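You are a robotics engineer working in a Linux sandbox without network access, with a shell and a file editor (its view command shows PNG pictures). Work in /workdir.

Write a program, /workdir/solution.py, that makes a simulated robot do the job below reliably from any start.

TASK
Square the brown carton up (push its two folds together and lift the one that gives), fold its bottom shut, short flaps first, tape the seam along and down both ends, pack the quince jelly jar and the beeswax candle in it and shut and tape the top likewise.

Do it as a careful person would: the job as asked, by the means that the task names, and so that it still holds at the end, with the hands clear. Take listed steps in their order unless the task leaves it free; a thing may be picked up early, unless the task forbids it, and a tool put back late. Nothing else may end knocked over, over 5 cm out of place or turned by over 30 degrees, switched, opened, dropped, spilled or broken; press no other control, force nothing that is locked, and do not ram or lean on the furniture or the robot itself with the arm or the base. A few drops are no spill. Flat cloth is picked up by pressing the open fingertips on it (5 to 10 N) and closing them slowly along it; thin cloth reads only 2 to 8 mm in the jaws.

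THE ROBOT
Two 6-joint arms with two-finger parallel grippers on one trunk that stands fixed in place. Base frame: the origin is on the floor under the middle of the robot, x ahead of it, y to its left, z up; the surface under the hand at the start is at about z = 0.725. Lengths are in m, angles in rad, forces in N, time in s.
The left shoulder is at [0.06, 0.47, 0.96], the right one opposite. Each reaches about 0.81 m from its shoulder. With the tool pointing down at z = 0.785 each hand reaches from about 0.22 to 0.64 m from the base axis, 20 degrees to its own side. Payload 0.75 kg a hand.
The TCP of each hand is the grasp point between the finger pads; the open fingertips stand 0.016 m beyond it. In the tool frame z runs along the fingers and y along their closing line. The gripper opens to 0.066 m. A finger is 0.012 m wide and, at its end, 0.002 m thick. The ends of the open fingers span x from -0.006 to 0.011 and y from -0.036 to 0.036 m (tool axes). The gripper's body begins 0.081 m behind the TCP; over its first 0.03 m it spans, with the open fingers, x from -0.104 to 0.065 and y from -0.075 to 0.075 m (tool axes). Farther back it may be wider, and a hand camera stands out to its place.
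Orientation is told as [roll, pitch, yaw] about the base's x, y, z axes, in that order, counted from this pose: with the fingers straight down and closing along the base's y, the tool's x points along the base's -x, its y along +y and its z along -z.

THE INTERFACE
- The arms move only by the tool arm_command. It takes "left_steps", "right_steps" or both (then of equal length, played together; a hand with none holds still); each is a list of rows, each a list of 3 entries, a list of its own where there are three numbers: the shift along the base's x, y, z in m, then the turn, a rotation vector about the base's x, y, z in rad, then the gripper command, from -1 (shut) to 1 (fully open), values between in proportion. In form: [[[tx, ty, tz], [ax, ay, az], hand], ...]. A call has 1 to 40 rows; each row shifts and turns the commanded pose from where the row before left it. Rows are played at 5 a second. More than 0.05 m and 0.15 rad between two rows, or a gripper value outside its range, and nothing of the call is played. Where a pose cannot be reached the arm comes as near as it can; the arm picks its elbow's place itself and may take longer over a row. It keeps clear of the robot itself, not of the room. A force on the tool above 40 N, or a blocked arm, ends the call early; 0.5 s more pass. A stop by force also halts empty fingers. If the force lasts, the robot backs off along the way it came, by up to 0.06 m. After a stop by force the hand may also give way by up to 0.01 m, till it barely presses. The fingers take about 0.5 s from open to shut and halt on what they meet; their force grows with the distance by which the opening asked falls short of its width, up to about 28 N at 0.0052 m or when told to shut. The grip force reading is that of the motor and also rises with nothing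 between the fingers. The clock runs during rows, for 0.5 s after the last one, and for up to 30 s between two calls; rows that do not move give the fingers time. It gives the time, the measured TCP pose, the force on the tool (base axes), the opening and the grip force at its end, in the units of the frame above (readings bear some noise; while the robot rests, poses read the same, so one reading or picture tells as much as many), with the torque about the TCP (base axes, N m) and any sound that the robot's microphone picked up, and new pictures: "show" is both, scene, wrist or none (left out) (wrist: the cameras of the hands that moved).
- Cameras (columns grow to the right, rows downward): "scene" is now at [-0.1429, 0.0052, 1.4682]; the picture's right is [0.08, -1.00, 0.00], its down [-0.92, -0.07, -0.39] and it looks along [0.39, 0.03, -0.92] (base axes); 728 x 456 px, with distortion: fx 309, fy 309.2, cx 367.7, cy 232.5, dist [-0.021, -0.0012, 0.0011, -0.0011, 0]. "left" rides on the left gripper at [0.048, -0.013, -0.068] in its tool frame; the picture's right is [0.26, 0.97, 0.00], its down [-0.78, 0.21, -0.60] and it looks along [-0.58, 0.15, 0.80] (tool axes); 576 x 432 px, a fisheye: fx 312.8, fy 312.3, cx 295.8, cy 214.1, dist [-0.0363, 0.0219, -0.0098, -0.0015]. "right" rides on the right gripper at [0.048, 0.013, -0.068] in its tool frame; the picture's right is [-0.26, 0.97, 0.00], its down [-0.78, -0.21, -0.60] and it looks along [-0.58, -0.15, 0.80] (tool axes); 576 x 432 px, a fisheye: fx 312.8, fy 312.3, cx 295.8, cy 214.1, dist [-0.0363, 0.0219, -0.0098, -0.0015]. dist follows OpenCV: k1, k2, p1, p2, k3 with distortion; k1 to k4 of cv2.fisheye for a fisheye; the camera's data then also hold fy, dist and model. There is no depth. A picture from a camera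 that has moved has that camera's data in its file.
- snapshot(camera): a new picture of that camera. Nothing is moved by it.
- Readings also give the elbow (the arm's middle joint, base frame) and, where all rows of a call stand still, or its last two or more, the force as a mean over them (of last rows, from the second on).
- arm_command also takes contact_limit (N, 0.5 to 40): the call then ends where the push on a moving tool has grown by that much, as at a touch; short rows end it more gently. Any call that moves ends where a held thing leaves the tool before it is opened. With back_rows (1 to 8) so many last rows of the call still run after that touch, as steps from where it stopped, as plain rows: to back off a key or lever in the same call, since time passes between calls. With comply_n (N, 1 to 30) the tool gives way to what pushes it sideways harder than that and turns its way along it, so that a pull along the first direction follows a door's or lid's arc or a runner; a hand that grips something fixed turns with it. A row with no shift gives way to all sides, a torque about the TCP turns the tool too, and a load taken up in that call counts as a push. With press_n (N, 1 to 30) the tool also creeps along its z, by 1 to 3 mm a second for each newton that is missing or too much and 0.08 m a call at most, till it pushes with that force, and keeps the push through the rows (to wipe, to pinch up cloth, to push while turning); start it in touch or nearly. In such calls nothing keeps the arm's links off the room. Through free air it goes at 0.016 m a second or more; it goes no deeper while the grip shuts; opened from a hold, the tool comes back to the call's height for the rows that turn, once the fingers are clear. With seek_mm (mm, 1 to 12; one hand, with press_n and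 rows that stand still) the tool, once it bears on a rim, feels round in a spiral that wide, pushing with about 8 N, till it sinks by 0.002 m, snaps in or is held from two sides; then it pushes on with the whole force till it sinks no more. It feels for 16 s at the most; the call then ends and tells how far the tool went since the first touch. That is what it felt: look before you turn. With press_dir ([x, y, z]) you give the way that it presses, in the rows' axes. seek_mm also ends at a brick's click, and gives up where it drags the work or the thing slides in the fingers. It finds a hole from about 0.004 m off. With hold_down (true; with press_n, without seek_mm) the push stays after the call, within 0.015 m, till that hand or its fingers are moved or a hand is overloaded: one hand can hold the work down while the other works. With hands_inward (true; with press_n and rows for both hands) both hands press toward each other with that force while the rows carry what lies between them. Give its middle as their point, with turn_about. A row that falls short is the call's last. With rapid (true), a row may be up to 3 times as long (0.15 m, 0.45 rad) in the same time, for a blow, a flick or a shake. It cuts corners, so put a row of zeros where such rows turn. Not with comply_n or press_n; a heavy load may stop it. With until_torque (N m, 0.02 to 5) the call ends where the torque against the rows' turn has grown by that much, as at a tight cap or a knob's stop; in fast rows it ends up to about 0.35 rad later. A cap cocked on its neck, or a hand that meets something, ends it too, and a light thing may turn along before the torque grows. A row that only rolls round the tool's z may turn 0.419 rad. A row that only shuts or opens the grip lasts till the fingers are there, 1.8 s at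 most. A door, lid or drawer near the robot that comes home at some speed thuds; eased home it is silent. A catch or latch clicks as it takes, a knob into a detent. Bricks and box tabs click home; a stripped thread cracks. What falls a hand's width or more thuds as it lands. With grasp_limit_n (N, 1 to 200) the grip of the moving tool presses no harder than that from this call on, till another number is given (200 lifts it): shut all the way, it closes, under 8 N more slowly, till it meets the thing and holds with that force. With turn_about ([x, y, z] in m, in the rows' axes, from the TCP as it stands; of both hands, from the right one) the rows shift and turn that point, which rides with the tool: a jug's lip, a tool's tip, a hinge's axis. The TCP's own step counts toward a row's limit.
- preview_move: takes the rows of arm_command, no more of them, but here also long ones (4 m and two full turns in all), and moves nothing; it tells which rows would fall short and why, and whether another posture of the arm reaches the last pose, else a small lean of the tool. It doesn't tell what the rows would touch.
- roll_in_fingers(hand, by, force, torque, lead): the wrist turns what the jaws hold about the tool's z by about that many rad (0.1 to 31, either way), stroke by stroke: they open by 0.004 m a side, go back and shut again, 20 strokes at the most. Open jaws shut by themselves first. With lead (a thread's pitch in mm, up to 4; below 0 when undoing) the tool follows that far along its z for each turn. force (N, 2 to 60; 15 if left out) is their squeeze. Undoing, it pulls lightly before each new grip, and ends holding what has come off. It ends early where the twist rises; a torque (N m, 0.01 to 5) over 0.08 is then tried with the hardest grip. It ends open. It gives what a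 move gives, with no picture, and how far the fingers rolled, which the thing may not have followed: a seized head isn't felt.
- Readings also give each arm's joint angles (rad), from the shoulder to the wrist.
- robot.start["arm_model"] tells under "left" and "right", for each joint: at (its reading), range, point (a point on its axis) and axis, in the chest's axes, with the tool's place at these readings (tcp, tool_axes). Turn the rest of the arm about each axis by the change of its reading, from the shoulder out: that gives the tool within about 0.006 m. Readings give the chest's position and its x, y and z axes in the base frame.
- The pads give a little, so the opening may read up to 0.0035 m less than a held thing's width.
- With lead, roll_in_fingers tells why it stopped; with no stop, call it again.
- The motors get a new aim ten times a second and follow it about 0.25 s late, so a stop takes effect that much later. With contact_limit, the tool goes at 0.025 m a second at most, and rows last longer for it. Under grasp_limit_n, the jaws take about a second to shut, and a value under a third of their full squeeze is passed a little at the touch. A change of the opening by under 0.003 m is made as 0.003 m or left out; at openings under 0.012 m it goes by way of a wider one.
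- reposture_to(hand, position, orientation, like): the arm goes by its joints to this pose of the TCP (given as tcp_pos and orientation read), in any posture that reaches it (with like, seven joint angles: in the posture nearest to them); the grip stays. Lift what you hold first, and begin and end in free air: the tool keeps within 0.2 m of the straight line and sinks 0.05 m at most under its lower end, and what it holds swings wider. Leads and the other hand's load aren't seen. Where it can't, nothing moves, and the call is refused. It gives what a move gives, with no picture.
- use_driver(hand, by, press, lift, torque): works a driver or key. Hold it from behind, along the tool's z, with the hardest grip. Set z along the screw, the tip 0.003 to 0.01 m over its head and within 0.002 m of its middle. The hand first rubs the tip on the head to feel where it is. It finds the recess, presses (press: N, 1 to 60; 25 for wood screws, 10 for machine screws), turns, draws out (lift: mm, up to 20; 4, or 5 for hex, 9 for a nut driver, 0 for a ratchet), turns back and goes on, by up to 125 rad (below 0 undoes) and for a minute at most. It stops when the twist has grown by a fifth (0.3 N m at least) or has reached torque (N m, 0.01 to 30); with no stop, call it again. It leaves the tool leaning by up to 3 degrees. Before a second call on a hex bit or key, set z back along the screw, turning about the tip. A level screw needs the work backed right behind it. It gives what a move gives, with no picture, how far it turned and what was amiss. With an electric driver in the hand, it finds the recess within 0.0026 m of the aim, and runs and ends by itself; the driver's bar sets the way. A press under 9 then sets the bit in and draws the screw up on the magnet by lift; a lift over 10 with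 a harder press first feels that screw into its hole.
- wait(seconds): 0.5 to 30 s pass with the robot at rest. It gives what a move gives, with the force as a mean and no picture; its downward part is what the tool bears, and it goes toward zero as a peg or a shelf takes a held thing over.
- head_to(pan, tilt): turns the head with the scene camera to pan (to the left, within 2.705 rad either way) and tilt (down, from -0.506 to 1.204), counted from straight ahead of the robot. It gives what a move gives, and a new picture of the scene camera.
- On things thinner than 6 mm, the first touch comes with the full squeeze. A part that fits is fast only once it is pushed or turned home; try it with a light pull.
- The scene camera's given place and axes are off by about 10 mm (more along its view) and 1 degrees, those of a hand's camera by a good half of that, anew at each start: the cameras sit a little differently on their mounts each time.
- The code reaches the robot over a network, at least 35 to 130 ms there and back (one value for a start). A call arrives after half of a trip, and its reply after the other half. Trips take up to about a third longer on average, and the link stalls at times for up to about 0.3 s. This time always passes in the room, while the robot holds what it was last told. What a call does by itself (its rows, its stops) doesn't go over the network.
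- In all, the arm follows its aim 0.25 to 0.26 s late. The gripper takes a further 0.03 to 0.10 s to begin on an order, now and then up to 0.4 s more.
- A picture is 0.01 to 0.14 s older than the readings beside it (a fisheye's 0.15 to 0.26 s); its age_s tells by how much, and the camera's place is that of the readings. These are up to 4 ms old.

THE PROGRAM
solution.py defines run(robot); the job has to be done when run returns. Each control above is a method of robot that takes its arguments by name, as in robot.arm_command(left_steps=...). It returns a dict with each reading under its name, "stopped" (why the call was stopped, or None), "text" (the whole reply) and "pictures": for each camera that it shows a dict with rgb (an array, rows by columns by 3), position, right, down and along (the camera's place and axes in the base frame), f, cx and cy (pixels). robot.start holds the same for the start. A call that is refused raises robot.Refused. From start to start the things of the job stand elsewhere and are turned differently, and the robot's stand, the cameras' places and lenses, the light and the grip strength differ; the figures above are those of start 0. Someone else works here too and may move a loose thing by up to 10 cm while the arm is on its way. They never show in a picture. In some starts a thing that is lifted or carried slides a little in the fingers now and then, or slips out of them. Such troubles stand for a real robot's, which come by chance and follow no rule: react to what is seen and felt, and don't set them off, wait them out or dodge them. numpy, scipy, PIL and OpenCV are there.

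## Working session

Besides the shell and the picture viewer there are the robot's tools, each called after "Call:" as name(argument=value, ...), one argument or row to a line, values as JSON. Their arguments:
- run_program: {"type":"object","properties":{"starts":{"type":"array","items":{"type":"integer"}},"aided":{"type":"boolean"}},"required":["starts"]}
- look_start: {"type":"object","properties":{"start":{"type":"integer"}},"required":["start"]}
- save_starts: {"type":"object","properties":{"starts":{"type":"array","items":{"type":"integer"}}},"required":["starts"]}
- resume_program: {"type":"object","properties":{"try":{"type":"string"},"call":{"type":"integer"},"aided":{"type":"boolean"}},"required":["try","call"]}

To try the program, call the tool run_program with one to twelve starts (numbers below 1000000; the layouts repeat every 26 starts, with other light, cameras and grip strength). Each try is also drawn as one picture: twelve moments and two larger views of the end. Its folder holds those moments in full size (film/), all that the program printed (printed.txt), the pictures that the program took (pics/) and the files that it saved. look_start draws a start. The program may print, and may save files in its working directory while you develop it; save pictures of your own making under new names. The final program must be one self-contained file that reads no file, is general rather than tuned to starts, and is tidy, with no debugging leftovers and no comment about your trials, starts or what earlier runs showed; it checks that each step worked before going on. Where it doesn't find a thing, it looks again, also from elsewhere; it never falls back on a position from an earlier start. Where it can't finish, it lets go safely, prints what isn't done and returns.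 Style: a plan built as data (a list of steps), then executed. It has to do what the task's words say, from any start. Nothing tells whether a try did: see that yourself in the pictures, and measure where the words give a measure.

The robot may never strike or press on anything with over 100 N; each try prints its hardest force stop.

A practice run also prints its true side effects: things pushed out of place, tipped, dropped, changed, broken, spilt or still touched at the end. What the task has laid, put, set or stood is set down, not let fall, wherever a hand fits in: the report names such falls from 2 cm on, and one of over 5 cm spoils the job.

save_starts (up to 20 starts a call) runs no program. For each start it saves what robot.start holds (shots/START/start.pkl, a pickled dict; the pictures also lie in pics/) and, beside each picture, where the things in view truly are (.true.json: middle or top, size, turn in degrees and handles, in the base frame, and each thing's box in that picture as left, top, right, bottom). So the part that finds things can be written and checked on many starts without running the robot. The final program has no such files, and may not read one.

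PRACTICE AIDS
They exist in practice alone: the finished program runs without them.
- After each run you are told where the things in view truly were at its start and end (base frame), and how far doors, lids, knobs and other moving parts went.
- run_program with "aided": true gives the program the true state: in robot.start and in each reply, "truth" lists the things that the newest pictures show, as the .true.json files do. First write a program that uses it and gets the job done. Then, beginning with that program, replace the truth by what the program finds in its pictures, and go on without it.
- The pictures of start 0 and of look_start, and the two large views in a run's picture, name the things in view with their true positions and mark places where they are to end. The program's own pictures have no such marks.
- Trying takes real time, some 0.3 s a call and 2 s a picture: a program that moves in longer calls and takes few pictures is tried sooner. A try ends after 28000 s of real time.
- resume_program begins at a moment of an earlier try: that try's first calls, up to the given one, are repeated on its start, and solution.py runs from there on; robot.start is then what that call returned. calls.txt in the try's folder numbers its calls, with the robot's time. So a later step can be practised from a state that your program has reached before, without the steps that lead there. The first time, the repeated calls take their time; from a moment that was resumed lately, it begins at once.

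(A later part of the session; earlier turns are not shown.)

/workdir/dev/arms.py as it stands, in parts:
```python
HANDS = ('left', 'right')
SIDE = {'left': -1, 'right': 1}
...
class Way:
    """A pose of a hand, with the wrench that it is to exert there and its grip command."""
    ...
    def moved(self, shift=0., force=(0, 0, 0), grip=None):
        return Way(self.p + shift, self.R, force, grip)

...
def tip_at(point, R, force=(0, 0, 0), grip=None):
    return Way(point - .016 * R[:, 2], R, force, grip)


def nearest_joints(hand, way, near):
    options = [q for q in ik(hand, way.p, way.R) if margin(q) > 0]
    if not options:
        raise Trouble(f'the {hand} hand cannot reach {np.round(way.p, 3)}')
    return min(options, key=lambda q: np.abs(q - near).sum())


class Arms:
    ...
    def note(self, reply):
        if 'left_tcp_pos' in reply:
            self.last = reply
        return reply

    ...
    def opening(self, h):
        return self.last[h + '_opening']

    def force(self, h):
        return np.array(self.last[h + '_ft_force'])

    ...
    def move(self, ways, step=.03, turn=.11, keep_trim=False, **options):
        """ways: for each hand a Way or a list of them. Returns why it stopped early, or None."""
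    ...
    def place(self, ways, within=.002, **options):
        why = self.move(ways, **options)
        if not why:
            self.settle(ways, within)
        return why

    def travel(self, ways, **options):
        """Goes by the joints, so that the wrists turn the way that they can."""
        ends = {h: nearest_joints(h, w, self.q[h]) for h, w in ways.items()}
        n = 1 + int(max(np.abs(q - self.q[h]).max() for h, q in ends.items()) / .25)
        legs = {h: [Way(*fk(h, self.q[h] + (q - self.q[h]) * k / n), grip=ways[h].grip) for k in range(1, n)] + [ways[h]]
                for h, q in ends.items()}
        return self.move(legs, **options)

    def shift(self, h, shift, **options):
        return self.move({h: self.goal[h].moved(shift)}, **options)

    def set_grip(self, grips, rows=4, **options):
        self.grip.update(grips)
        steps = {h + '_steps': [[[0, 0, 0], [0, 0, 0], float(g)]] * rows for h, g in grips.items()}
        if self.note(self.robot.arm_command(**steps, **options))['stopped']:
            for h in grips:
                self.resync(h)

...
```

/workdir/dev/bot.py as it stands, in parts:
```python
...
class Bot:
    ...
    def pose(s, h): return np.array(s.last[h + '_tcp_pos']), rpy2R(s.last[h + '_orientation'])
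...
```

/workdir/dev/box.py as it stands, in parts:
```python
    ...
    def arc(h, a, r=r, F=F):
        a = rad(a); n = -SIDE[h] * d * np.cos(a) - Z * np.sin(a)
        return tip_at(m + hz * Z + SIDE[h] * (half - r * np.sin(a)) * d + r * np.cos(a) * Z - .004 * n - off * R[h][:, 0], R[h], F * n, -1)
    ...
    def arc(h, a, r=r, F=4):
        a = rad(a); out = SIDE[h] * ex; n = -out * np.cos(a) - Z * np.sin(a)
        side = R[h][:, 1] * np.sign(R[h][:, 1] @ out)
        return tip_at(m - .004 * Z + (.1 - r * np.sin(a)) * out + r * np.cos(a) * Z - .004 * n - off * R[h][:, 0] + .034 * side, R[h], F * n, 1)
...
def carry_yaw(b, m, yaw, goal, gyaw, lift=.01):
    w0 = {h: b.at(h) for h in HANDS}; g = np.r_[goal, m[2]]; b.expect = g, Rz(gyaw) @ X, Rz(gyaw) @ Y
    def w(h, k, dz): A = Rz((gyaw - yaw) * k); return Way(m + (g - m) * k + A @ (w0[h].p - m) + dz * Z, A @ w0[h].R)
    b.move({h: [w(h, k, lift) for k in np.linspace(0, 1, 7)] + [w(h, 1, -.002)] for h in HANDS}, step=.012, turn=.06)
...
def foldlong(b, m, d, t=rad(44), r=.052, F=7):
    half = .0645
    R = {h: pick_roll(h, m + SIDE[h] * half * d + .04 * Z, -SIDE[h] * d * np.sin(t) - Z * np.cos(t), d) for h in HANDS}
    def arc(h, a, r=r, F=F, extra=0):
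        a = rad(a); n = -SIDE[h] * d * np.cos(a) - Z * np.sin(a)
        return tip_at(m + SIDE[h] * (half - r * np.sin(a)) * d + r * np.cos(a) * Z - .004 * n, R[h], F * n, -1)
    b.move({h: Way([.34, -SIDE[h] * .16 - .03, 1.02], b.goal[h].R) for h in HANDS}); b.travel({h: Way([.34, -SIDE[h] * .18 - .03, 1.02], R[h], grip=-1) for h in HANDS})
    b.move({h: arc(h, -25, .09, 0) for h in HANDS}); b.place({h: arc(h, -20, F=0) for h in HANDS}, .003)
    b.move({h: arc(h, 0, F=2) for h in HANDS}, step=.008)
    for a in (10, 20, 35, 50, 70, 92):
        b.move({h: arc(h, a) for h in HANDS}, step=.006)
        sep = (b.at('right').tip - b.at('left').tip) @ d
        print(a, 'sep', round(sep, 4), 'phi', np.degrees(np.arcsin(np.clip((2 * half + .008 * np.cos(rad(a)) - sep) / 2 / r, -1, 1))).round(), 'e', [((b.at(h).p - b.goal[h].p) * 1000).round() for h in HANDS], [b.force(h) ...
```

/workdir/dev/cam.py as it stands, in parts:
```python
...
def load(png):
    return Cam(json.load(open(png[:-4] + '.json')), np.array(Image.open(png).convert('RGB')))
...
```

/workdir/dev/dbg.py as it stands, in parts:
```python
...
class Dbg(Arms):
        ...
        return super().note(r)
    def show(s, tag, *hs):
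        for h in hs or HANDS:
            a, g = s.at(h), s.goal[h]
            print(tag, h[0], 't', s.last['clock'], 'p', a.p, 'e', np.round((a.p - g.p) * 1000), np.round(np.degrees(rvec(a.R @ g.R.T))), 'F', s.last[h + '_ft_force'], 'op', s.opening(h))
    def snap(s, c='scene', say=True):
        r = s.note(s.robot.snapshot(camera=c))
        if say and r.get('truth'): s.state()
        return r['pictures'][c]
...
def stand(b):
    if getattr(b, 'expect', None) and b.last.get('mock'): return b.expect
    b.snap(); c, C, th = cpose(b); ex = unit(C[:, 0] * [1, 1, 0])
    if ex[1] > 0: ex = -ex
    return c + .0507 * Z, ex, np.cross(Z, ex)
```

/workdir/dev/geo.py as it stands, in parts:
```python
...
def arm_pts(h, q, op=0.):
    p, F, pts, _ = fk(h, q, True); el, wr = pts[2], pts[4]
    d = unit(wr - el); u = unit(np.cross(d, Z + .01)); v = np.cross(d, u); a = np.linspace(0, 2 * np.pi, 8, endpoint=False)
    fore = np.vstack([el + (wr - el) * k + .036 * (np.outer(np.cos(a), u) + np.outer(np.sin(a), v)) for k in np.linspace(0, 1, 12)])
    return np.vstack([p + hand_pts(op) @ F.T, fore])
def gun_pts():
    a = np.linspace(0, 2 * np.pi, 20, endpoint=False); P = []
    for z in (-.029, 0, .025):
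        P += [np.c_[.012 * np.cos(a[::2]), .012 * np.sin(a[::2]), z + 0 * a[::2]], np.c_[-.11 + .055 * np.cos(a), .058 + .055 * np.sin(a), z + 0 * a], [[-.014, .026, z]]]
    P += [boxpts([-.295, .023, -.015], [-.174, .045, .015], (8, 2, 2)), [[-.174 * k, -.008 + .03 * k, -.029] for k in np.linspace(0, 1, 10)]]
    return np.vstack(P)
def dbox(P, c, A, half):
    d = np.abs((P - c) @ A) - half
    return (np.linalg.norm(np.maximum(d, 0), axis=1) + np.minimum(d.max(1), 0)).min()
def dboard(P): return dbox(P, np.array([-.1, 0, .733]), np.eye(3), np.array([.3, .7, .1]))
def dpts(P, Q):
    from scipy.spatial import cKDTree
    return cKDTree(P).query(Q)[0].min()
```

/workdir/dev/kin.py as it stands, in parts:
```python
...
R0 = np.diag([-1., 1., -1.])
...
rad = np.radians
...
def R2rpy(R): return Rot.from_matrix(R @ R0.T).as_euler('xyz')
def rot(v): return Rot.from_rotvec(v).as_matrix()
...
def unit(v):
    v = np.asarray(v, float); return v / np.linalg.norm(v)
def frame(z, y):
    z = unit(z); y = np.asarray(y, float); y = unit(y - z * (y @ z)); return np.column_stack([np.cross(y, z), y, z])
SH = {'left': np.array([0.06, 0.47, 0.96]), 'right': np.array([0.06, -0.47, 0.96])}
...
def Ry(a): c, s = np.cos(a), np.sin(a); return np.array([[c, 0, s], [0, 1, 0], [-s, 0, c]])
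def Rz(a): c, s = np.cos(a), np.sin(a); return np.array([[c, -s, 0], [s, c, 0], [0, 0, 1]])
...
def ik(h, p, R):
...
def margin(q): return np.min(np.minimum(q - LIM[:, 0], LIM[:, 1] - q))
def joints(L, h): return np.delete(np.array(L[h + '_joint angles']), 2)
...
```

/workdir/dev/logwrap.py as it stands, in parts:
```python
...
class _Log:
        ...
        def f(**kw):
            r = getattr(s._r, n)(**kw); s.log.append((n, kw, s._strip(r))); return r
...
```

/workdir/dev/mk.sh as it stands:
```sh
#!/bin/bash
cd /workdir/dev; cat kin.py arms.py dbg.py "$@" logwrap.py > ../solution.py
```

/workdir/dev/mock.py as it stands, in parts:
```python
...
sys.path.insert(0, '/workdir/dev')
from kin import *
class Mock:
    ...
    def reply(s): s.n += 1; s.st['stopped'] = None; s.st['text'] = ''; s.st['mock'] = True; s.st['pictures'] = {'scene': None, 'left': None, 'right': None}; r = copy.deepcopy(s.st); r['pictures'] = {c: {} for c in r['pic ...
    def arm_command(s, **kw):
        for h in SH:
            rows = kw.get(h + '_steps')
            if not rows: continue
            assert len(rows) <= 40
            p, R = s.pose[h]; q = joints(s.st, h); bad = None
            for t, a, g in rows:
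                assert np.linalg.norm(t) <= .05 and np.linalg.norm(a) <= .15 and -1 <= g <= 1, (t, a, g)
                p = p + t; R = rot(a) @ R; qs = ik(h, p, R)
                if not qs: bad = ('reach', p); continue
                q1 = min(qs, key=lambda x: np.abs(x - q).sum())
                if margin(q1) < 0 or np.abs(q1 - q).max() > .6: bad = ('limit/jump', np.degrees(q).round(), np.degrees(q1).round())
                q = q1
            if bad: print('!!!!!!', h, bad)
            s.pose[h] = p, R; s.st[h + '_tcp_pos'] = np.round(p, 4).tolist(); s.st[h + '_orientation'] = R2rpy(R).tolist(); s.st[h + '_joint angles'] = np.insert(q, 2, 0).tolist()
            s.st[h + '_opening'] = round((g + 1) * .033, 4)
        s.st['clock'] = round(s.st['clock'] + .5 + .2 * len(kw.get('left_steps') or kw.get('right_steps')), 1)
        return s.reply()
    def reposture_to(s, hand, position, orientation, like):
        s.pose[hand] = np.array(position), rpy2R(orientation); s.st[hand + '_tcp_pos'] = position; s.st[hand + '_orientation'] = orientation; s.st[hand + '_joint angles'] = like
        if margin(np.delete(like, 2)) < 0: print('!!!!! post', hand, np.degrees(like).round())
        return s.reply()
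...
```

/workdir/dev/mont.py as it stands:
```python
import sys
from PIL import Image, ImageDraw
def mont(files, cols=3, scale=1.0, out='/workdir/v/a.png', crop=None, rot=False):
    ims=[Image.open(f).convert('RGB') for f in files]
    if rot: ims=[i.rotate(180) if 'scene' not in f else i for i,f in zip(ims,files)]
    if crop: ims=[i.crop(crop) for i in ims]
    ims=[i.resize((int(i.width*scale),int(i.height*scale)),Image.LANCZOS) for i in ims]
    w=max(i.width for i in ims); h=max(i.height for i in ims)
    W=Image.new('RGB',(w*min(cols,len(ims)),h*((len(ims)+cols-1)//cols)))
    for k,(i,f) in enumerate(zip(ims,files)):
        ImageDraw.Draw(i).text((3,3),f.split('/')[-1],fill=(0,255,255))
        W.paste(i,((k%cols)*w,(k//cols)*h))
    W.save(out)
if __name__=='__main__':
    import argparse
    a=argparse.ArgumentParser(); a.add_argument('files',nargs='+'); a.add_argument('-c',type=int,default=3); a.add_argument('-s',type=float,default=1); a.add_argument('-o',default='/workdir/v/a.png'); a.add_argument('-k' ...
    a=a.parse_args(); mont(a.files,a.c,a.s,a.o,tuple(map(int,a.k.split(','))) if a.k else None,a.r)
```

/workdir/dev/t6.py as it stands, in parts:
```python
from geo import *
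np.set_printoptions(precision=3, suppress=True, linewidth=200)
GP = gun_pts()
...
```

```bash
cd /workdir/dev; python3 - <<'EOF'
s = open('mock.py').read()
s = s.replace("from kin import *", "from geo import *\nGP = gun_pts()")
a = s.index("    def arm_command"); b = s.index("    def reposture_to")
s = s[:a] + '''    W = {}
    def world(s, **kw): s.W.update(kw)
    def clash(s, worst):
        P = {h: arm_pts(h, joints(s.st, h), s.st[h + '_opening']) for h in SH}; d = {}
        far = {h: P[h][np.linalg.norm(P[h] - s.pose[h][0], axis=1) > .045] for h in SH}
        d['hands'] = dpts(P['left'], P['right'])
        for h in SH:
            d[h + '-board'] = dboard(P[h]); d[h + '-table'] = far[h][:, 2].min() - .725
            for n, b in s.W.items():
                if n != 'gun' and b is not None: d[h + '-' + n] = dbox(far[h], *b)
        if s.W.get('gun') is not None:
            p, R = s.pose['right']; o, G = s.W['gun']; g = p + (o + GP @ G.T) @ R.T
            d['gun-left'] = dpts(g, P['left']); d['gun-board'] = dboard(g); body = GP[:, 0] < -.03
            d['gun-table'] = g[:, 2].min() - .725
            for n, b in s.W.items():
                if n != 'gun' and b is not None: d['gun-' + n] = dbox(g[body], *b)
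        for k, v in d.items(): worst[k] = min(worst.get(k, 9), v)
    def arm_command(s, **kw):
        hs = [h for h in SH if kw.get(h + '_steps')]; bad = {}; worst = {}
        n = len(kw[hs[0] + '_steps']); assert n <= 40
        for i in range(n):
            for h in hs:
                t, a, g = kw[h + '_steps'][i]; p, R = s.pose[h]; q = joints(s.st, h)
                assert np.linalg.norm(t) <= .05 and np.linalg.norm(a) <= .15 and -1 <= g <= 1, (t, a, g)
                p = p + t; R = rot(a) @ R; qs = ik(h, p, R)
                if not qs: bad[h] = ('reach', p)
                else:
                    q1 = min(qs, key=lambda x: np.abs(x - q).sum())
                    if margin(q1) < 0 or np.abs(q1 - q).max() > .6: bad[h] = ('limit/jump', np.degrees(q).round(), np.degrees(q1).round())
                    q = q1; worst[h + '-limit'] = min(worst.get(h + '-limit', 9), margin(q) / 5); worst[h + '-q5'] = min(worst.get(h + '-q5', 9), abs(q[4]) / 10)
                s.pose[h] = p, R; s.st[h + '_tcp_pos'] = np.round(p, 4).tolist(); s.st[h + '_orientation'] = R2rpy(R).tolist(); s.st[h + '_joint angles'] = np.insert(q, 2, 0).tolist()
                s.st[h + '_opening'] = round((g + 1) * .033, 4)
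            s.clash(worst)
        if bad: print('!!!!!!', bad)
        near = {k: round(float(v), 3) for k, v in worst.items() if v < float(os.environ.get('NEAR', .015))}
        if near:
            import traceback
            st = [f for f in traceback.extract_stack() if 'solution' in f.filename and f.name not in ('move', 'f', 'place', 'travel', 'settle', 'shift')]
            print('   ## near', f'{st[-1].name}:{st[-1].lineno}', near)
        s.st['clock'] = round(s.st['clock'] + .5 + .2 * n, 1)
        return s.reply()
''' + s[b:]
open('mock.py', 'w').write(s)
s = open('dbg.py').read()
s = s.replace("    def show(s, tag", "    def world(s, **kw):\n        if s.last.get('mock') or getattr(s.robot._r, 'mock', 0) is True: s.robot._r.world(**kw)\n    def show(s, tag")
open('dbg.py', 'w').write(s)
EOF
cat logwrap.py; cat ../runs/038_start1/calls.txt | tail -8
cat > gun2.py <<'EOF'
def gunframe(s, lam):
    gx = -np.cos(lam) * Z - np.sin(lam) * s; gz = np.cross(Z, s); return np.column_stack([gx, np.cross(gz, gx), gz])
def inhand(b, gx=-.205, psi=rad(38)):
    b.snap('right', False)
    if b.last.get('mock'):
        G = (Ry(-psi) @ R0).T; o = G @ [-gx, -.034, 0]
    else:
        g = b.T['green tape gun']; a = b.at('right'); p, R = a.p, a.R
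        h = (np.array(g['handles'][0]) - p) @ R; d = unit(np.array(g['centre']) - g['handles'][0]) @ R
        x = unit([d[0], 0, d[2]]); G = np.column_stack([x, Y, np.cross(x, Y)]); o = h + G @ [.234, -.035, 0]
        print('   in hand: handle', h, 'psi', np.degrees(np.arctan2(x[2], -x[0])).round(1), 'd', d, 'seen', 'green tape gun' in b.now)
    b.G = o, G; b.load['right'] = 4.4, o + G @ [-.125, .045, 0]; b.world(gun=b.G)
def gway(b, roller, s, lam, F=(0, 0, 0)):
    R = gunframe(s, rad(lam)) @ b.G[1].T; arm = R @ b.G[0]
    return Way(roller - arm, R, F, None, np.cross(arm, F))
def roller(b):
    a = b.at('right'); return a.p + a.R @ b.G[0]
def getgun(b, psi=38, gx=-.205):
    g = b.T['green tape gun']; A = Rz(rad(g['yaw'])); hp = np.array(g['handles'][0]) + A @ [gx + .234, 0, 0]
    R = A @ R0; h = 'right'
    b.travel({h: Way(hp + .2 * Z, R, grip=.6)})
    b.place({h: Way(hp + .05 * Z, R)}, .003); b.place({h: Way(hp - .007 * Z, R)}, step=.015)
    b.set_grip({h: -1}, 8, grasp_limit_n=12); b.show('grip', h)
    piv = hp + A @ [-gx + .01, 0, -.029]; p0 = b.goal[h].p
    def at(a, t, F=2.): return Way(piv + A @ Ry(rad(a)) @ A.T @ (p0 - piv), A @ Ry(rad(t)) @ R0, F * Z)
    b.move({h: [at(x, 0) for x in np.linspace(5, psi + 3, 8)]}, step=.015)
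    b.set_grip({h: -1}, 5, grasp_limit_n=200)
    b.move({h: [at(x, x - psi - 3) for x in np.linspace(psi + 8, 75, 5)]}, step=.015)
    inhand(b); b.shift(h, .05 * Z, step=.01); inhand(b)
def holdway(m, s, x, z, F=0, t=rad(25), grip=None, flip=1):
    return tip_at(m + x * s + z * Z, frame(-s * np.sin(t) - Z * np.cos(t), flip * np.cross(Z, s)), -F * Z, grip)
EOF
cat > e30.py <<'EOF'
def run(robot):
    b = Dbg(robot); b.gun = 0
    m, ex, ey = stand(b); s = -ex; print(m, s)
    b.world(box=(m - .085 * Z, np.column_stack([ex, ey, Z]), np.array([.1035, .068, .085])))
    b.move({h: Way([.32, -SIDE[h] * .2 - .03, 1.03], b.goal[h].R) for h in HANDS})
    b.travel({'right': Way([.3, -.33, 1.0], R0, grip=.6)})
    b.travel({'left': holdway(m, s, .07, .09, grip=.2)})
    b.place({'left': holdway(m, s, .07, .055)}, .003)
    b.move({'left': [holdway(m, s, .07, .04, 4), holdway(m, s, .07, .03, 12), holdway(m, s, .07, .0, 18)]}, step=.006); b.show('hold', 'left'); b.snap()
    getgun(b); b.snap()
EOF
./mk.sh box.py gun2.py e30.py; python3 mock.py ../runs/038_start1 -1
```

```text
import pickle as _pk
_run = run
class _Log:
    def __init__(s, r):
        s._r = r; s.start = r.start; s.Refused = r.Refused; s.log = [('start', {}, s._strip(r.start))]
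    def _strip(s, r):
        r = dict(r); r['pictures'] = {c: {k: (v if k != 'rgb' else int(np.asarray(v, np.int64).sum())) for k, v in p.items()} for c, p in (r.get('pictures') or {}).items()}; return r
    def __getattr__(s, n):
        def f(**kw):
            r = getattr(s._r, n)(**kw); s.log.append((n, kw, s._strip(r))); return r
        return f
def run(robot):
    L = _Log(robot)
    try: _run(L)
    finally:
        if not getattr(robot, 'mock', False) is True: _pk.dump(L.log, open('log.pkl', 'wb'))
124 185.9 s arm_command
125 186.0 s snapshot
126 187.4 s arm_command
127 187.5 s snapshot
128 198.1 s wait
129 198.2 s snapshot
130 200.0 s arm_command
131 200.1 s snapshot
   TRUE wall 91 b[102 103 51 53] t[-0 0 1 1] ton [0.357, -0.138, 0.841] y-13.0 t90
[ 0.371 -0.073  0.892] [-0.976  0.219 -0.   ]
   ## near run:366 {'left-box': -0.003}
hold l t 217.1 p [ 0.29  -0.046  0.865] e [ -6.  10. -42.] [4. 2. 0.] F [1.1, 0.3, -1.0] op 0.0396
   TRUE wall 91 b[102 103 51 53] t[-0 0 1 1] ton [0.357, -0.138, 0.841] y-13.0 t90
   ## near getgun:347 {'left-box': -0.003}
   ## near getgun:348 {'left-box': -0.003}
   ## near getgun:348 {'left-box': -0.003}
   ## near getgun:348 {'left-box': -0.003}
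   ## near getgun:348 {'left-box': -0.003}
   ## near getgun:348 {'left-box': -0.003}
   ## near getgun:348 {'left-box': -0.003}
   ## near set_grip:203 {'left-box': -0.003}
grip r t 225.9 p [ 0.287 -0.393  0.747] e [ 1.  0. -0.] [ 0. -0. -0.] F [1.0, 0.5, -1.4] op 0.0
   ## near getgun:352 {'left-box': -0.003}
   ## near set_grip:203 {'left-box': -0.003}
   ## near getgun:354 {'left-box': -0.003}
   ## near getgun:355 {'right-limit': 0.015, 'left-box': -0.003}
   TRUE wall 91 b[102 103 51 53] t[-0 0 1 1] ton [0.357, -0.138, 0.841] y-13.0 t90
```

Call:
resume_program(
  try="runs/038_start1",
  call=131,
  aided=true,
)

```text
start 1: the program ran to its end; ended at 237 s after 21 calls; force stops 0; side effects: gift carton back bottom is still touched; gift tape gun is still touched; gift carton front bottom is still touched; picture: runs/039_start1/film.png
truly, at the start (base frame, m): brown carton middle [0.388, 0.061, 0.727], turned -83.0 degrees; quince jelly jar middle [0.427, 0.333, 0.763], turned -81.0 degrees; brown carton inside top [0.344, 0.055, 0.793], turned -83.0 degrees; beeswax candle middle [0.338, 0.319, 0.76], turned 9.0 degrees; brown carton back bottom flap middle [0.322, -0.079, 0.735], turned to 0.0 degrees (shut 90.0, open 0.0); brown carton back wall middle [0.405, -0.068, 0.735], turned to 178.0 degrees (shut 90.0, open 0.0); brown carton front bottom flap middle [0.305, 0.05, 0.727], turned to 0.0 degrees (shut 90.0, open 0.0); brown carton left bottom flap middle [0.304, 0.085, 0.733], turned to 0.0 degrees (shut 90.0, open 0.0); brown carton back top flap middle [0.488, -0.057, 0.735], turned to 0.0 degrees (shut 90.0, open 0.0); brown carton left wall middle [0.384, 0.096, 0.733], turned to 2.0 degrees (shut 90.0, open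 0.0); brown carton front top flap middle [0.471, 0.072, 0.727], turned to 0.0 degrees (shut 90.0, open 0.0); brown carton left top flap middle [0.463, 0.106, 0.733], turned to 0.0 degrees (shut 90.0, open 0.0); gift tray middle [0.383, 0.326, 0.732], turned -81.0 degrees; green tape gun middle [0.35, -0.374, 0.754], turned 2.0 degrees; carton leaflet middle [0.774, -0.034, 0.858], turned -77.0 degrees
truly, at the end (base frame, m): brown carton middle [0.357, -0.148, 0.841], turned -11.0 degrees; quince jelly jar middle [0.427, 0.333, 0.763], turned -81.0 degrees; brown carton inside top [0.369, -0.083, 0.886], turned -11.0 degrees; beeswax candle middle [0.338, 0.319, 0.76], turned 9.0 degrees; brown carton left bottom flap middle [0.301, -0.069, 0.881], turned to 102.2 degrees (shut 90.0, open 0.0); brown carton back bottom flap middle [0.375, -0.047, 0.906], turned to 65.3 degrees (shut 90.0, open 0.0); brown carton left wall middle [0.269, -0.063, 0.841], turned to 90.3 degrees (shut 90.0, open 0.0); green tape gun middle [0.492, -0.366, 0.924], turned 11.0 degrees; brown carton front bottom flap middle [0.362, -0.119, 0.906], turned to 65.7 degrees (shut 90.0, open 0.0); brown carton back wall middle [0.381, -0.017, 0.841], turned to 89.7 degrees (shut 90.0, open 0.0); brown carton right bottom flap middle [0.437, -0.096, 0.881], turned to 102.5 degrees (shut 90.0, open 0.0); brown carton left top flap middle [0.269, -0.063, 0.761], turned to -0.1 degrees (shut 90.0, open 0.0); brown carton back top flap middle [0.381, -0.016, 0.758], turned to -2.0 degrees (shut 90.0, open 0.0); brown carton right wall middle [0.469, -0.102, 0.841], turned to 90.3 degrees (shut 90.0, open 0.0); brown carton front top flap middle [0.357, -0.146, 0.758], turned to 4.8 degrees (shut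 90.0, open 0.0); brown carton right top flap middle [0.469, -0.102, 0.761], turned to -0.0 degrees (shut 90.0, open 0.0)
truly, parts that move: brown carton back bottom flap turns from 90 (shut) to 0 (open) degrees: 0 at the start, 0 to 90.7 on the way, 65.3 at the end; brown carton back wall turns from 90 (shut) to 0 (open) degrees: 178 at the start, 89.1 to 178 on the way, 89.7 at the end; brown carton front bottom flap turns from 90 (shut) to 0 (open) degrees: 0 at the start, 0 to 87.1 on the way, 65.7 at the end; brown carton left bottom flap turns from 90 (shut) to 0 (open) degrees: 0 at the start, 0 to 172 on the way, 102.2 at the end; brown carton back top flap turns from 90 (shut) to 0 (open) degrees: 0 at the start, -2 to 0.6 on the way, -2 at the end; brown carton left wall turns from 90 (shut) to 0 (open) degrees: 2 at the start, 2 to 90.9 on the way, 90.3 at the end; brown carton front top flap turns from 90 (shut) to 0 (open) degrees: 0 at the start, 0 to 4.8 on the way, 4.8 at the end; brown carton left top flap turns from 90 (shut) to 0 (open) degrees: 0 at the start, -0.1 to 0 on the way, -0.1 at the end
   TRUE wall 91 b[102 103 51 53] t[-0 0 1 1] ton [0.357, -0.138, 0.841] y-13.0 t90
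[ 0.371 -0.073  0.892] [-0.976  0.219 -0.   ]
hold l t 216.4 p [ 0.294 -0.05   0.91 ] e [-2.  6.  4.] [ 6.  2. -0.] F [-0.3, -0.4, 21.0] op 0.0396
   TRUE wall 90 b[102 103 66 65] t[-0 0 5 -2] ton [0.357, -0.148, 0.841] y-11.0 t90
grip r t 227.5 p [ 0.287 -0.392  0.747] e [1. 1. 0.] [ 0. -0.  1.] F [-1.0, -0.6, 1.9] op 0.022
   in hand: handle [ 0.014 -0.001 -0.028] psi 44.3 d [-0.701  0.2    0.685] seen True
   in hand: handle [ 0.014 -0.001 -0.027] psi 43.7 d [-0.709  0.2    0.676] seen True
   TRUE wall 90 b[102 103 66 65] t[-0 0 5 -2] ton [0.357, -0.148, 0.841] y-11.0 t90
```

```bash
cd /workdir; ls runs/039_start1/pics runs/039_start1/film; python3 dev/mont.py runs/039_start1/pics/*scene.png -c 3 -s 2 -k 230,40,520,290
```

```text
runs/039_start1/film:
00_159s.png
01_169s.png
02_178s.png
03_198s.png
04_200s.png
05_200s.png
06_200s.png
07_212s.png
08_217s.png
09_231s.png
10_237s.png
11_237s.png

runs/039_start1/pics:
165_scene.json
165_scene.png
166_scene.json
166_scene.png
173_scene.json
173_scene.png
185_right.json
185_right.png
187_right.json
187_right.png
188_scene.json
188_scene.png
```

View /workdir/v/a.png

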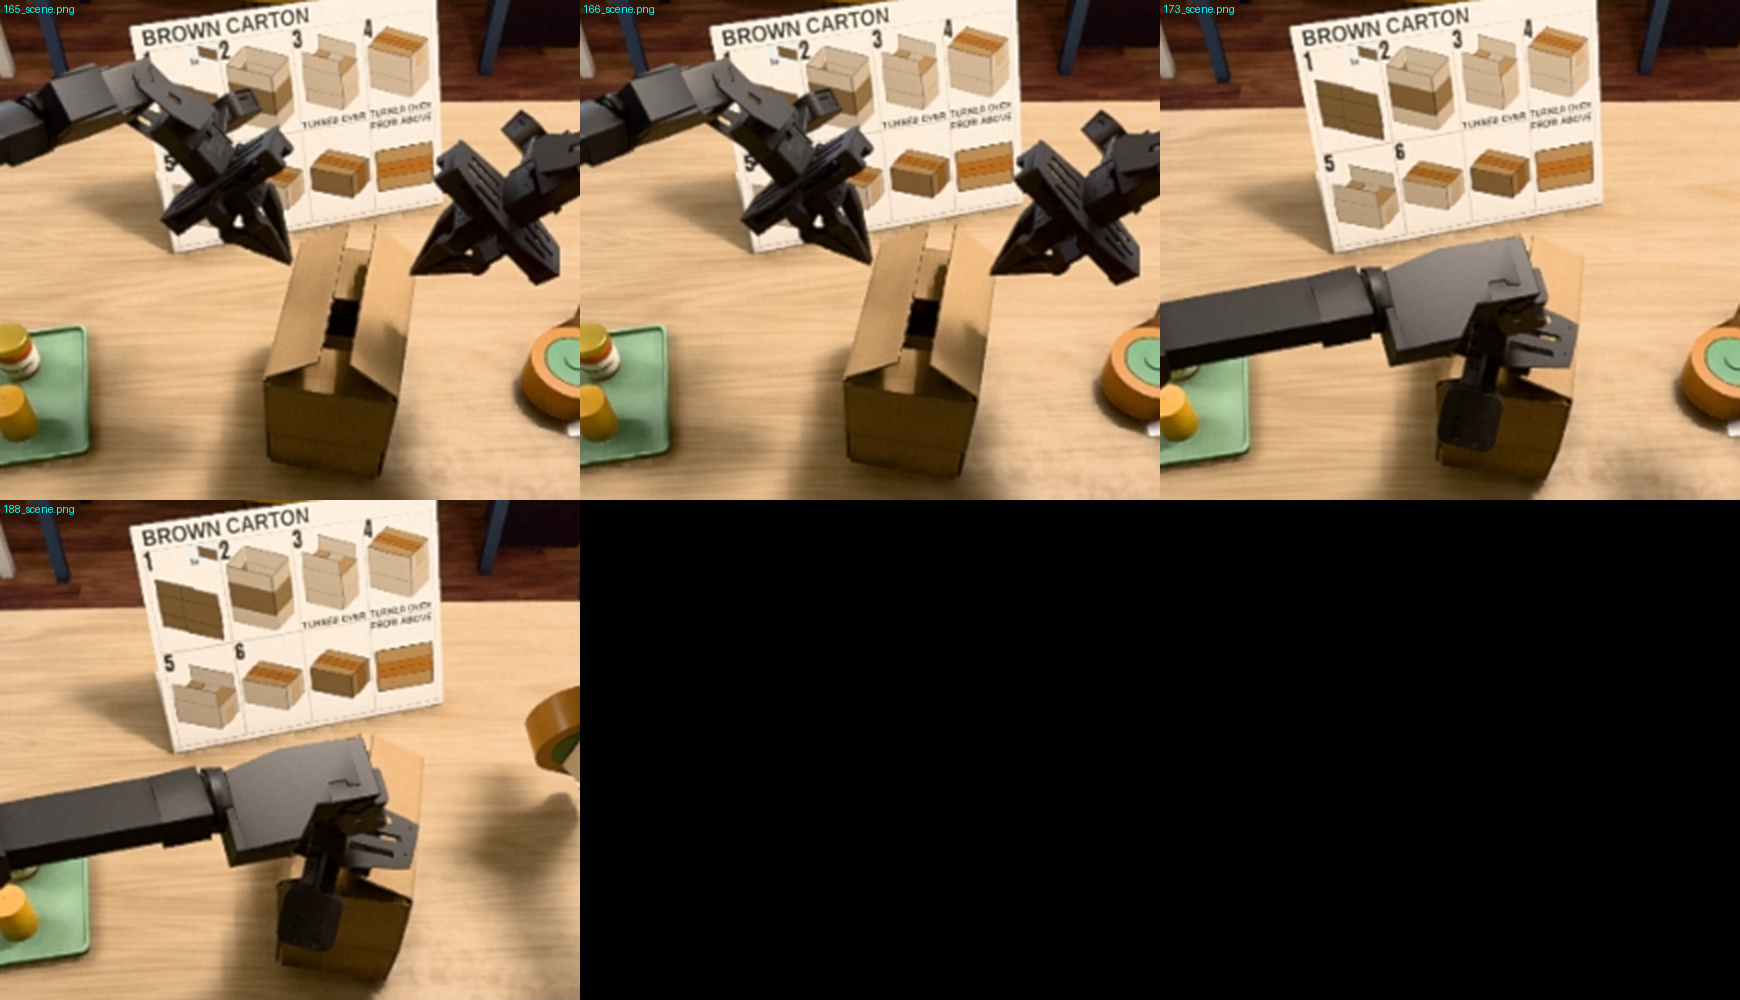

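```bash
cd /workdir/dev; cat > e31.py <<'EOF'
def tape_leg(b, m, s, pts, step=.008, tag=''):
    why = b.move({'right': [gway(b, m + a * s + z * Z, s, lam, fs * s + fz * Z) for a, z, lam, fs, fz in pts]}, step=step, turn=.06)
    r = roller(b) - m; b.snap('right', False)
    g = b.T['green tape gun']; d = unit(np.array(g['centre']) - g['handles'][0]); gz = np.cross(Z, s)
    x = rot(-gz * np.arcsin(.2)) @ d; tr = np.array(g['handles'][0]) + .234 * x - .035 * np.cross(gz, x) - m
    print(tag, 'roller', np.array([r @ s, r @ gz, r[2]]), 'true', np.array([tr @ s, tr @ gz, tr[2]]), 'lam', np.degrees(np.arctan2(-x @ s, -x[2])).round(), 'F', b.force('right'), 'op', b.opening('right'), why or '')
    b.snap()
def run(robot):
    b = Dbg(robot); b.gun = 0
    m, ex, ey = stand(b); s = -ex; print(m, s)
    b.world(box=(m - .085 * Z, np.column_stack([ex, ey, Z]), np.array([.1035, .068, .085])))
    a = b.at('left'); b.order['left'] = Way([.29, -.046, .865], a.R)
    b.set_grip({'left': -.3}); b.show('hold', 'left'); b.snap()
    for i in range(3):
        b.note(robot.arm_command(left_steps=[[[0, 0, -.005], [0, 0, 0], -.3]] * 2)); b.show('hold', 'left'); b.snap()
    inhand(b, psi=rad(44))
    m, ex, ey = stand(b); s = -ex; print(m, s)
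    b.move({'right': gway(b, m - .15 * s + .02 * Z + .1 * np.cross(Z, s), s, -10)}, step=.02)
    b.place({'right': gway(b, m - .14 * s - .05 * Z, s, -10)}, step=.015); inhand(b, psi=rad(44))
    tape_leg(b, m, s, [(-.13, -.055, -10, 0, 0)], tag='near')
    tape_leg(b, m, s, [(-.114, -.055, -10, 0, 0), (-.114, -.055, -10, 4, 0)], .004, tag='touch')
    tape_leg(b, m, s, [(-.114, -.03, -10, 4, 0)], .004, tag='up')
    tape_leg(b, m, s, [(-.114, 0, -10, 4, 0)], .004, tag='edge')
    tape_leg(b, m, s, [(-.11, .01, -5, 3, -3), (-.1, .014, 0, 1, -6), (-.07, .014, 0, 0, -8)], .004, tag='top')
EOF
./mk.sh box.py gun2.py e31.py; python3 mock.py ../runs/039_start1 -1 | grep -v TRUE; tail -2 ../runs/039_start1/calls.txt
```

```text
[ 0.369 -0.083  0.892] [-0.982  0.19  -0.   ]
hold l t 238.5 p [ 0.294 -0.051  0.91 ] e [0. 0. 0.] [ 0. -0.  0.] F [0.3, 0.8, 18.8] op 0.0231
hold l t 239.4 p [ 0.294 -0.051  0.9  ] e [  0.   0. -10.] [ 0. -0.  0.] F [0.3, 0.8, 18.8] op 0.0231
hold l t 240.3 p [ 0.294 -0.051  0.89 ] e [  0.   0. -20.] [ 0. -0.  0.] F [0.3, 0.8, 18.8] op 0.0231
   ## near run:372 {'left-box': 0.012}
hold l t 241.2 p [ 0.294 -0.051  0.88 ] e [  0.   0. -30.] [ 0. -0.  0.] F [0.3, 0.8, 18.8] op 0.0231
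[ 0.369 -0.083  0.892] [-0.982  0.19  -0.   ]
151 237.3 s snapshot
152 237.4 s snapshotTraceback (most recent call last):
  File "/workdir/dev/mock.py", line 70, in <module>
    runpy.run_path('/workdir/solution.py')['run'](Mock(sys.argv[1], int(sys.argv[2]) if len(sys.argv) > 2 else None))
    ~~~~~~~~~~~~~~~~~~~~~~~~~~~~~~~~~~~~~~~~~~~~~^^^^^^^^^^^^^^^^^^^^^^^^^^^^^^^^^^^^^^^^^^^^^^^^^^^^^^^^^^^^^^^^^^^^
  File "/workdir/solution.py", line 397, in run
    try: _run(L)
         ~~~~^^^
  File "/workdir/solution.py", line 375, in run
    b.move({'right': gway(b, m - .15 * s + .02 * Z + .1 * np.cross(Z, s), s, -10)}, step=.02)
    ~~~~~~^^^^^^^^^^^^^^^^^^^^^^^^^^^^^^^^^^^^^^^^^^^^^^^^^^^^^^^^^^^^^^^^^^^^^^^^^^^^^^^^^^^
  File "/workdir/solution.py", line 156, in move
    q = nearest_joints(h, way, q)
  File "/workdir/solution.py", line 83, in nearest_joints
    raise Trouble(f'the {hand} hand cannot reach {np.round(way.p, 3)}')
<run_path>.Trouble: the right hand cannot reach [ 0.481 -0.366  0.999]
```

```bash
cd /workdir/dev; cat e28.py; python3 - <<'EOF'
s = open('box.py').read()
a = s.index("    for a in (10, 20, 35"); 
s = s[:a] + """    b.move({h: [arc(h, a) for a in (10, 20, 35, 50, 70, 92)] for h in HANDS}, step=.006); b.snap()
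    b.move({h: b.goal[h].moved(.07 * Z + SIDE[h] * .04 * d) for h in HANDS}, step=.015); b.snap()
"""
open('box.py', 'w').write(s)
s = open('e31.py').read(); open('gun2.py', 'a').write(s[:s.index('def run')])
EOF
cat > e32.py <<'EOF'
def run(robot):
    b = Dbg(robot)
    m, ex, ey = stand(b); print(m, ex)
    carry_yaw(b, m, np.arctan2(ex[1], ex[0]), [.42, -.06], rad(-35))
    b.set_grip({h: 1 for h in HANDS}, 3, grasp_limit_n=200)
    b.move({h: b.goal[h].moved(.12 * Z) for h in HANDS}, step=.015)
    m, ex, ey = stand(b); print(m, ex)
    b.world(box=(m - .085 * Z, np.column_stack([ex, ey, Z]), np.array([.1035, .068, .085])))
    foldlong(b, m, -ey)
    m, ex, ey = stand(b); s = -ex; print(m, s)
    b.move({h: Way([.32, -SIDE[h] * .2 - .03, 1.03], b.goal[h].R) for h in HANDS})
    b.travel({'right': Way([.3, -.33, 1.0], R0, grip=.6)})
    b.travel({'left': holdway(m, s, .07, .09, grip=.3)})
    b.place({'left': holdway(m, s, .07, .055)}, .003)
    b.move({'left': [holdway(m, s, .07, .04, 4), holdway(m, s, .07, .03, 12)]}, step=.006); b.show('hold', 'left'); b.snap()
    b.move({'left': [holdway(m, s, .07, .02, 14, grip=0), holdway(m, s, .07, .01, 16, grip=-.2), holdway(m, s, .07, .0, 16, grip=-.3)]}, step=.006); b.show('hold', 'left'); b.snap()
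    for z in (-.008, -.016, -.024):
        b.move({'left': holdway(m, s, .07, z, 16)}, step=.006); b.show('hold', 'left'); b.snap()
    getgun(b, 34); b.snap()
    if not b.last.get('mock'): return
    b.move({'right': gway(b, m - .15 * s + .02 * Z + .1 * np.cross(Z, s), s, -10)}, step=.02)
    b.place({'right': gway(b, m - .14 * s - .05 * Z, s, -10)}, step=.015)
    tape_leg(b, m, s, [(-.11, .01, -5, 3, -3), (-.1, .014, 0, 1, -6), (-.07, .014, 0, 0, -8)], .004, tag='top')
EOF
./mk.sh box.py gun2.py e32.py; python3 mock.py ../runs/036_start1 -1 | grep -v TRUE; tail -12 ../runs/036_start1/calls.txt
```

```text
def run(robot):
    b = Dbg(robot)
    m, ex, ey = stand(b)
    carry_yaw(b, m, np.arctan2(ex[1], ex[0]), [.375, -.07], rad(-12))
    b.set_grip({h: .6 for h in HANDS}, 3, grasp_limit_n=200)
    b.move({h: [b.goal[h].moved(.04 * Z), Way(b.goal[h].p + .11 * Z, Rx(.25 * SIDE[h]) @ b.goal[h].R)] for h in HANDS}, step=.015)
    m, ex, ey = stand(b)
    foldpair(b, m, -ey, .0645, 0, (30, 60, 92), dict(left=38, right=38), r=.042, F=4)
    b.wait(10); b.snap()
    b.move({h: b.goal[h].moved(.07 * Z - SIDE[h] * .03 * ey) for h in HANDS}, step=.015); b.snap()
[0.381 0.004 0.892] [ 0.411 -0.912  0.   ]
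108 168.7 s arm_command
109 171.8 s arm_command
110 172.8 s arm_command
111 173.8 s arm_command
112 176.2 s arm_command
113 176.3 s snapshot
114 177.6 s arm_command
115 177.7 s snapshot
116 178.9 s arm_command
117 178.9 s snapshot
118 180.8 s arm_command
119 180.9 s snapshotTraceback (most recent call last):
  File "/workdir/dev/mock.py", line 70, in <module>
    runpy.run_path('/workdir/solution.py')['run'](Mock(sys.argv[1], int(sys.argv[2]) if len(sys.argv) > 2 else None))
    ~~~~~~~~~~~~~~~~~~~~~~~~~~~~~~~~~~~~~~~~~~~~~^^^^^^^^^^^^^^^^^^^^^^^^^^^^^^^^^^^^^^^^^^^^^^^^^^^^^^^^^^^^^^^^^^^^
  File "/workdir/solution.py", line 401, in run
    try: _run(L)
         ~~~~^^^
  File "/workdir/solution.py", line 368, in run
    b.move({h: b.goal[h].moved(.12 * Z) for h in HANDS}, step=.015)
    ~~~~~~^^^^^^^^^^^^^^^^^^^^^^^^^^^^^^^^^^^^^^^^^^^^^^^^^^^^^^^^^
  File "/workdir/solution.py", line 156, in move
    q = nearest_joints(h, way, q)
  File "/workdir/solution.py", line 83, in nearest_joints
    raise Trouble(f'the {hand} hand cannot reach {np.round(way.p, 3)}')
<run_path>.Trouble: the left hand cannot reach [ 0.411 -0.023  1.088]
```

```bash
cd /workdir/dev; python3 mock.py ../runs/036_start1 13 2>&1| grep -v TRUE | tail -30
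```

```text
[0.348 0.001 0.893] [ 0.661 -0.751  0.   ]
Traceback (most recent call last):
  File "/workdir/dev/mock.py", line 70, in <module>
    runpy.run_path('/workdir/solution.py')['run'](Mock(sys.argv[1], int(sys.argv[2]) if len(sys.argv) > 2 else None))
    ~~~~~~~~~~~~~~~~~~~~~~~~~~~~~~~~~~~~~~~~~~~~~^^^^^^^^^^^^^^^^^^^^^^^^^^^^^^^^^^^^^^^^^^^^^^^^^^^^^^^^^^^^^^^^^^^^
  File "/workdir/solution.py", line 401, in run
    try: _run(L)
         ~~~~^^^
  File "/workdir/solution.py", line 368, in run
    b.move({h: b.goal[h].moved(.12 * Z) for h in HANDS}, step=.015)
    ~~~~~~^^^^^^^^^^^^^^^^^^^^^^^^^^^^^^^^^^^^^^^^^^^^^^^^^^^^^^^^^
  File "/workdir/solution.py", line 156, in move
    q = nearest_joints(h, way, q)
  File "/workdir/solution.py", line 83, in nearest_joints
    raise Trouble(f'the {hand} hand cannot reach {np.round(way.p, 3)}')
<run_path>.Trouble: the right hand cannot reach [ 0.506 -0.106  0.929]
```

```bash
cd /workdir/dev; python3 - <<'EOF'
s = open('arms.py').read()
s = s.replace("def nearest_joints", '''def eased(hand, way, reach=.595):
    """The same place, with the tool leaning toward its shoulder as far as the reach demands."""
    R = way.R
    for _ in range(90):
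        wrist = way.p - .2 * R[:, 2] - SH[hand]
        if np.linalg.norm(wrist) <= reach:
            break
        R = rot(.015 * unit(np.cross(R[:, 2], wrist))) @ R
    return Way(way.p, R, way.wrench[:3], way.grip, way.wrench[3:])


def nearest_joints''', 1)
open('arms.py', 'w').write(s)
s = open('e32.py').read()
s = s.replace("b.move({h: b.goal[h].moved(.12 * Z) for h in HANDS}, step=.015)", "b.move({h: [eased(h, b.goal[h].moved(z * Z)) for z in (.03, .06, .09, .12)] for h in HANDS}, step=.015)").replace("[.42, -.06]", "[.41, -.06]")
open('e32.py', 'w').write(s)
EOF
./mk.sh box.py gun2.py e32.py; python3 mock.py ../runs/036_start1 13 2>&1| grep -v TRUE | tail -30
```

```text
[0.348 0.001 0.893] [ 0.661 -0.751  0.   ]
[ 0.41  -0.06   0.893] [ 0.819 -0.574  0.   ]
Traceback (most recent call last):
  File "/workdir/dev/mock.py", line 70, in <module>
    runpy.run_path('/workdir/solution.py')['run'](Mock(sys.argv[1], int(sys.argv[2]) if len(sys.argv) > 2 else None))
    ~~~~~~~~~~~~~~~~~~~~~~~~~~~~~~~~~~~~~~~~~~~~~^^^^^^^^^^^^^^^^^^^^^^^^^^^^^^^^^^^^^^^^^^^^^^^^^^^^^^^^^^^^^^^^^^^^
  File "/workdir/solution.py", line 412, in run
    try: _run(L)
         ~~~~^^^
  File "/workdir/solution.py", line 382, in run
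    foldlong(b, m, -ey)
    ~~~~~~~~^^^^^^^^^^^
  File "/workdir/solution.py", line 332, in foldlong
    b.move({h: arc(h, -25, .09, 0) for h in HANDS}); b.place({h: arc(h, -20, F=0) for h in HANDS}, .003)
    ~~~~~~^^^^^^^^^^^^^^^^^^^^^^^^^^^^^^^^^^^^^^^^^
  File "/workdir/solution.py", line 167, in move
    q = nearest_joints(h, way, q)
  File "/workdir/solution.py", line 94, in nearest_joints
    raise Trouble(f'the {hand} hand cannot reach {np.round(way.p, 3)}')
<run_path>.Trouble: the left hand cannot reach [0.477 0.036 0.984]
```

```bash
cd /workdir/dev; python3 - <<'EOF'
s = open('arms.py').read()
s = s.replace("wrist = way.p - .2 * R[:, 2] - SH[hand]", "wrist = way.tip - .216 * R[:, 2] - SH[hand]").replace("return Way(way.p, R, way.wrench[:3], way.grip, way.wrench[3:])", "return Way(way.tip - .016 * R[:, 2], R, way.wrench[:3], way.grip, way.wrench[3:])")
open('arms.py', 'w').write(s)
s = open('box.py').read()
s = s.replace("return tip_at(m + SIDE[h] * (half - r * np.sin(a)) * d + r * np.cos(a) * Z - .004 * n, R[h], F * n, -1)", "return eased(h, tip_at(m + SIDE[h] * (half - r * np.sin(a)) * d + r * np.cos(a) * Z - .004 * n, R[h], F * n, -1))")
s = s.replace("b.move({h: b.goal[h].moved(.07 * Z + SIDE[h] * .04 * d) for", "b.move({h: eased(h, b.goal[h].moved(.07 * Z + SIDE[h] * .04 * d)) for")
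open('box.py', 'w').write(s)
EOF
./mk.sh box.py gun2.py e32.py; python3 mock.py ../runs/036_start1 13 2>&1| grep -v TRUE | tail -30
```

```text
   ## near getgun:357 {'left-box': -0.011}
   ## near getgun:357 {'left-box': -0.011}
   ## near getgun:357 {'left-box': -0.011}
   ## near getgun:357 {'left-box': -0.011}
   ## near set_grip:214 {'left-box': -0.011}
grip r t 213.5 p [ 0.286 -0.393  0.747] e [-0. -0. -0.] [-0.  0. -0.] F [-0.2, -2.3, 0.4] op 0.0
   ## near getgun:361 {'left-box': -0.011}
   ## near set_grip:214 {'left-box': -0.011}
   ## near getgun:363 {'left-box': -0.011}
Traceback (most recent call last):
  File "/workdir/dev/mock.py", line 70, in <module>
    runpy.run_path('/workdir/solution.py')['run'](Mock(sys.argv[1], int(sys.argv[2]) if len(sys.argv) > 2 else None))
    ~~~~~~~~~~~~~~~~~~~~~~~~~~~~~~~~~~~~~~~~~~~~~^^^^^^^^^^^^^^^^^^^^^^^^^^^^^^^^^^^^^^^^^^^^^^^^^^^^^^^^^^^^^^^^^^^^
  File "/workdir/solution.py", line 412, in run
    try: _run(L)
         ~~~~^^^
  File "/workdir/solution.py", line 392, in run
    getgun(b, 34); b.snap()
    ~~~~~~^^^^^^^
  File "/workdir/solution.py", line 364, in getgun
    inhand(b); b.shift(h, .05 * Z, step=.01); inhand(b)
               ~~~~~~~^^^^^^^^^^^^^^^^^^^^^^
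  File "/workdir/solution.py", line 209, in shift
    return self.move({h: self.goal[h].moved(shift)}, **options)
           ~~~~~~~~~^^^^^^^^^^^^^^^^^^^^^^^^^^^^^^^^^^^^^^^^^^^
  File "/workdir/solution.py", line 167, in move
    q = nearest_joints(h, way, q)
  File "/workdir/solution.py", line 94, in nearest_joints
    raise Trouble(f'the {hand} hand cannot reach {np.round(way.p, 3)}')
<run_path>.Trouble: the right hand cannot reach [ 0.466 -0.387  0.988]
```

```bash
cd /workdir/dev; python3 - <<'EOF'
s = open('gun2.py').read()
a = s.index("    def at(a, t, F=2.)"); b = s.index("def holdway")
s = s[:a] + """    def at(a, t, yaw=0, up=0, F=2.):
        B = Rz(rad(yaw)) @ A
        return Way(piv + B @ Ry(rad(a)) @ A.T @ (p0 - piv) + up * (Z - .7 * X), B @ Ry(rad(t)) @ R0, F * Z)
    b.move({h: [at(x, 0) for x in np.linspace(5, psi + 3, 8)]}, step=.015)
    b.set_grip({h: -1}, 5, grasp_limit_n=200)
    b.move({h: [at(x, x - psi - 3) for x in np.linspace(psi + 8, 68, 5)] + [at(a, a - psi - 3, y, u, 4.4) for a, y, u in ((75, -10, .02), (85, -45, .04), (90, -90, .06))]}, step=.015)
    inhand(b); b.goal[h] = b.goal[h].moved()
""" + s[b:]
open('gun2.py', 'w').write(s)
s = open('mock.py').read()
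s = s.replace("if v < float(os.environ.get('NEAR', .015))}", "if v < float(os.environ.get('NEAR', .015)) and (k.split('-')[0] not in SH or k.split('-')[0] in hs)}")
open('mock.py', 'w').write(s)
EOF
./mk.sh box.py gun2.py e32.py; python3 mock.py ../runs/036_start1 13 2>&1| grep -v TRUE | tail -30
```

```text
[0.348 0.001 0.893] [ 0.661 -0.751  0.   ]
[ 0.41  -0.06   0.893] [ 0.819 -0.574  0.   ]
   ## near foldlong:334 {'left-box': 0.0, 'right-box': 0.007}
[ 0.41  -0.06   0.893] [-0.819  0.574 -0.   ]
hold l t 200.3 p [ 0.343 -0.009  0.906] e [ -4.   7. -31.] [3. 2. 0.] F [-1.5, 0.9, -0.1] op 0.0429
   ## near run:391 {'left-box': 0.011}
hold l t 202.0 p [ 0.341 -0.005  0.869] e [ -6.  11. -38.] [4. 2. 0.] F [-1.5, 0.9, -0.1] op 0.0231
   ## near run:393 {'left-box': 0.005}
hold l t 202.9 p [ 0.341 -0.005  0.861] e [ -6.  11. -38.] [4. 2. 0.] F [-1.5, 0.9, -0.1] op 0.0231
   ## near run:393 {'left-box': -0.003}
hold l t 203.8 p [ 0.341 -0.004  0.853] e [ -7.  12. -38.] [4. 2. 0.] F [-1.5, 0.9, -0.1] op 0.0231
   ## near run:393 {'left-box': -0.011}
hold l t 204.7 p [ 0.34  -0.004  0.846] e [ -7.  12. -38.] [4. 2. 0.] F [-1.5, 0.9, -0.1] op 0.0231
grip r t 213.5 p [ 0.286 -0.393  0.747] e [-0. -0. -0.] [-0.  0. -0.] F [-0.2, -2.3, 0.4] op 0.0
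top roller [-0.072  0.007  0.008] true [-0.217  0.19  -0.194] lam 78.0 F [-0.2 -2.3  0.4] op 0.0 
```

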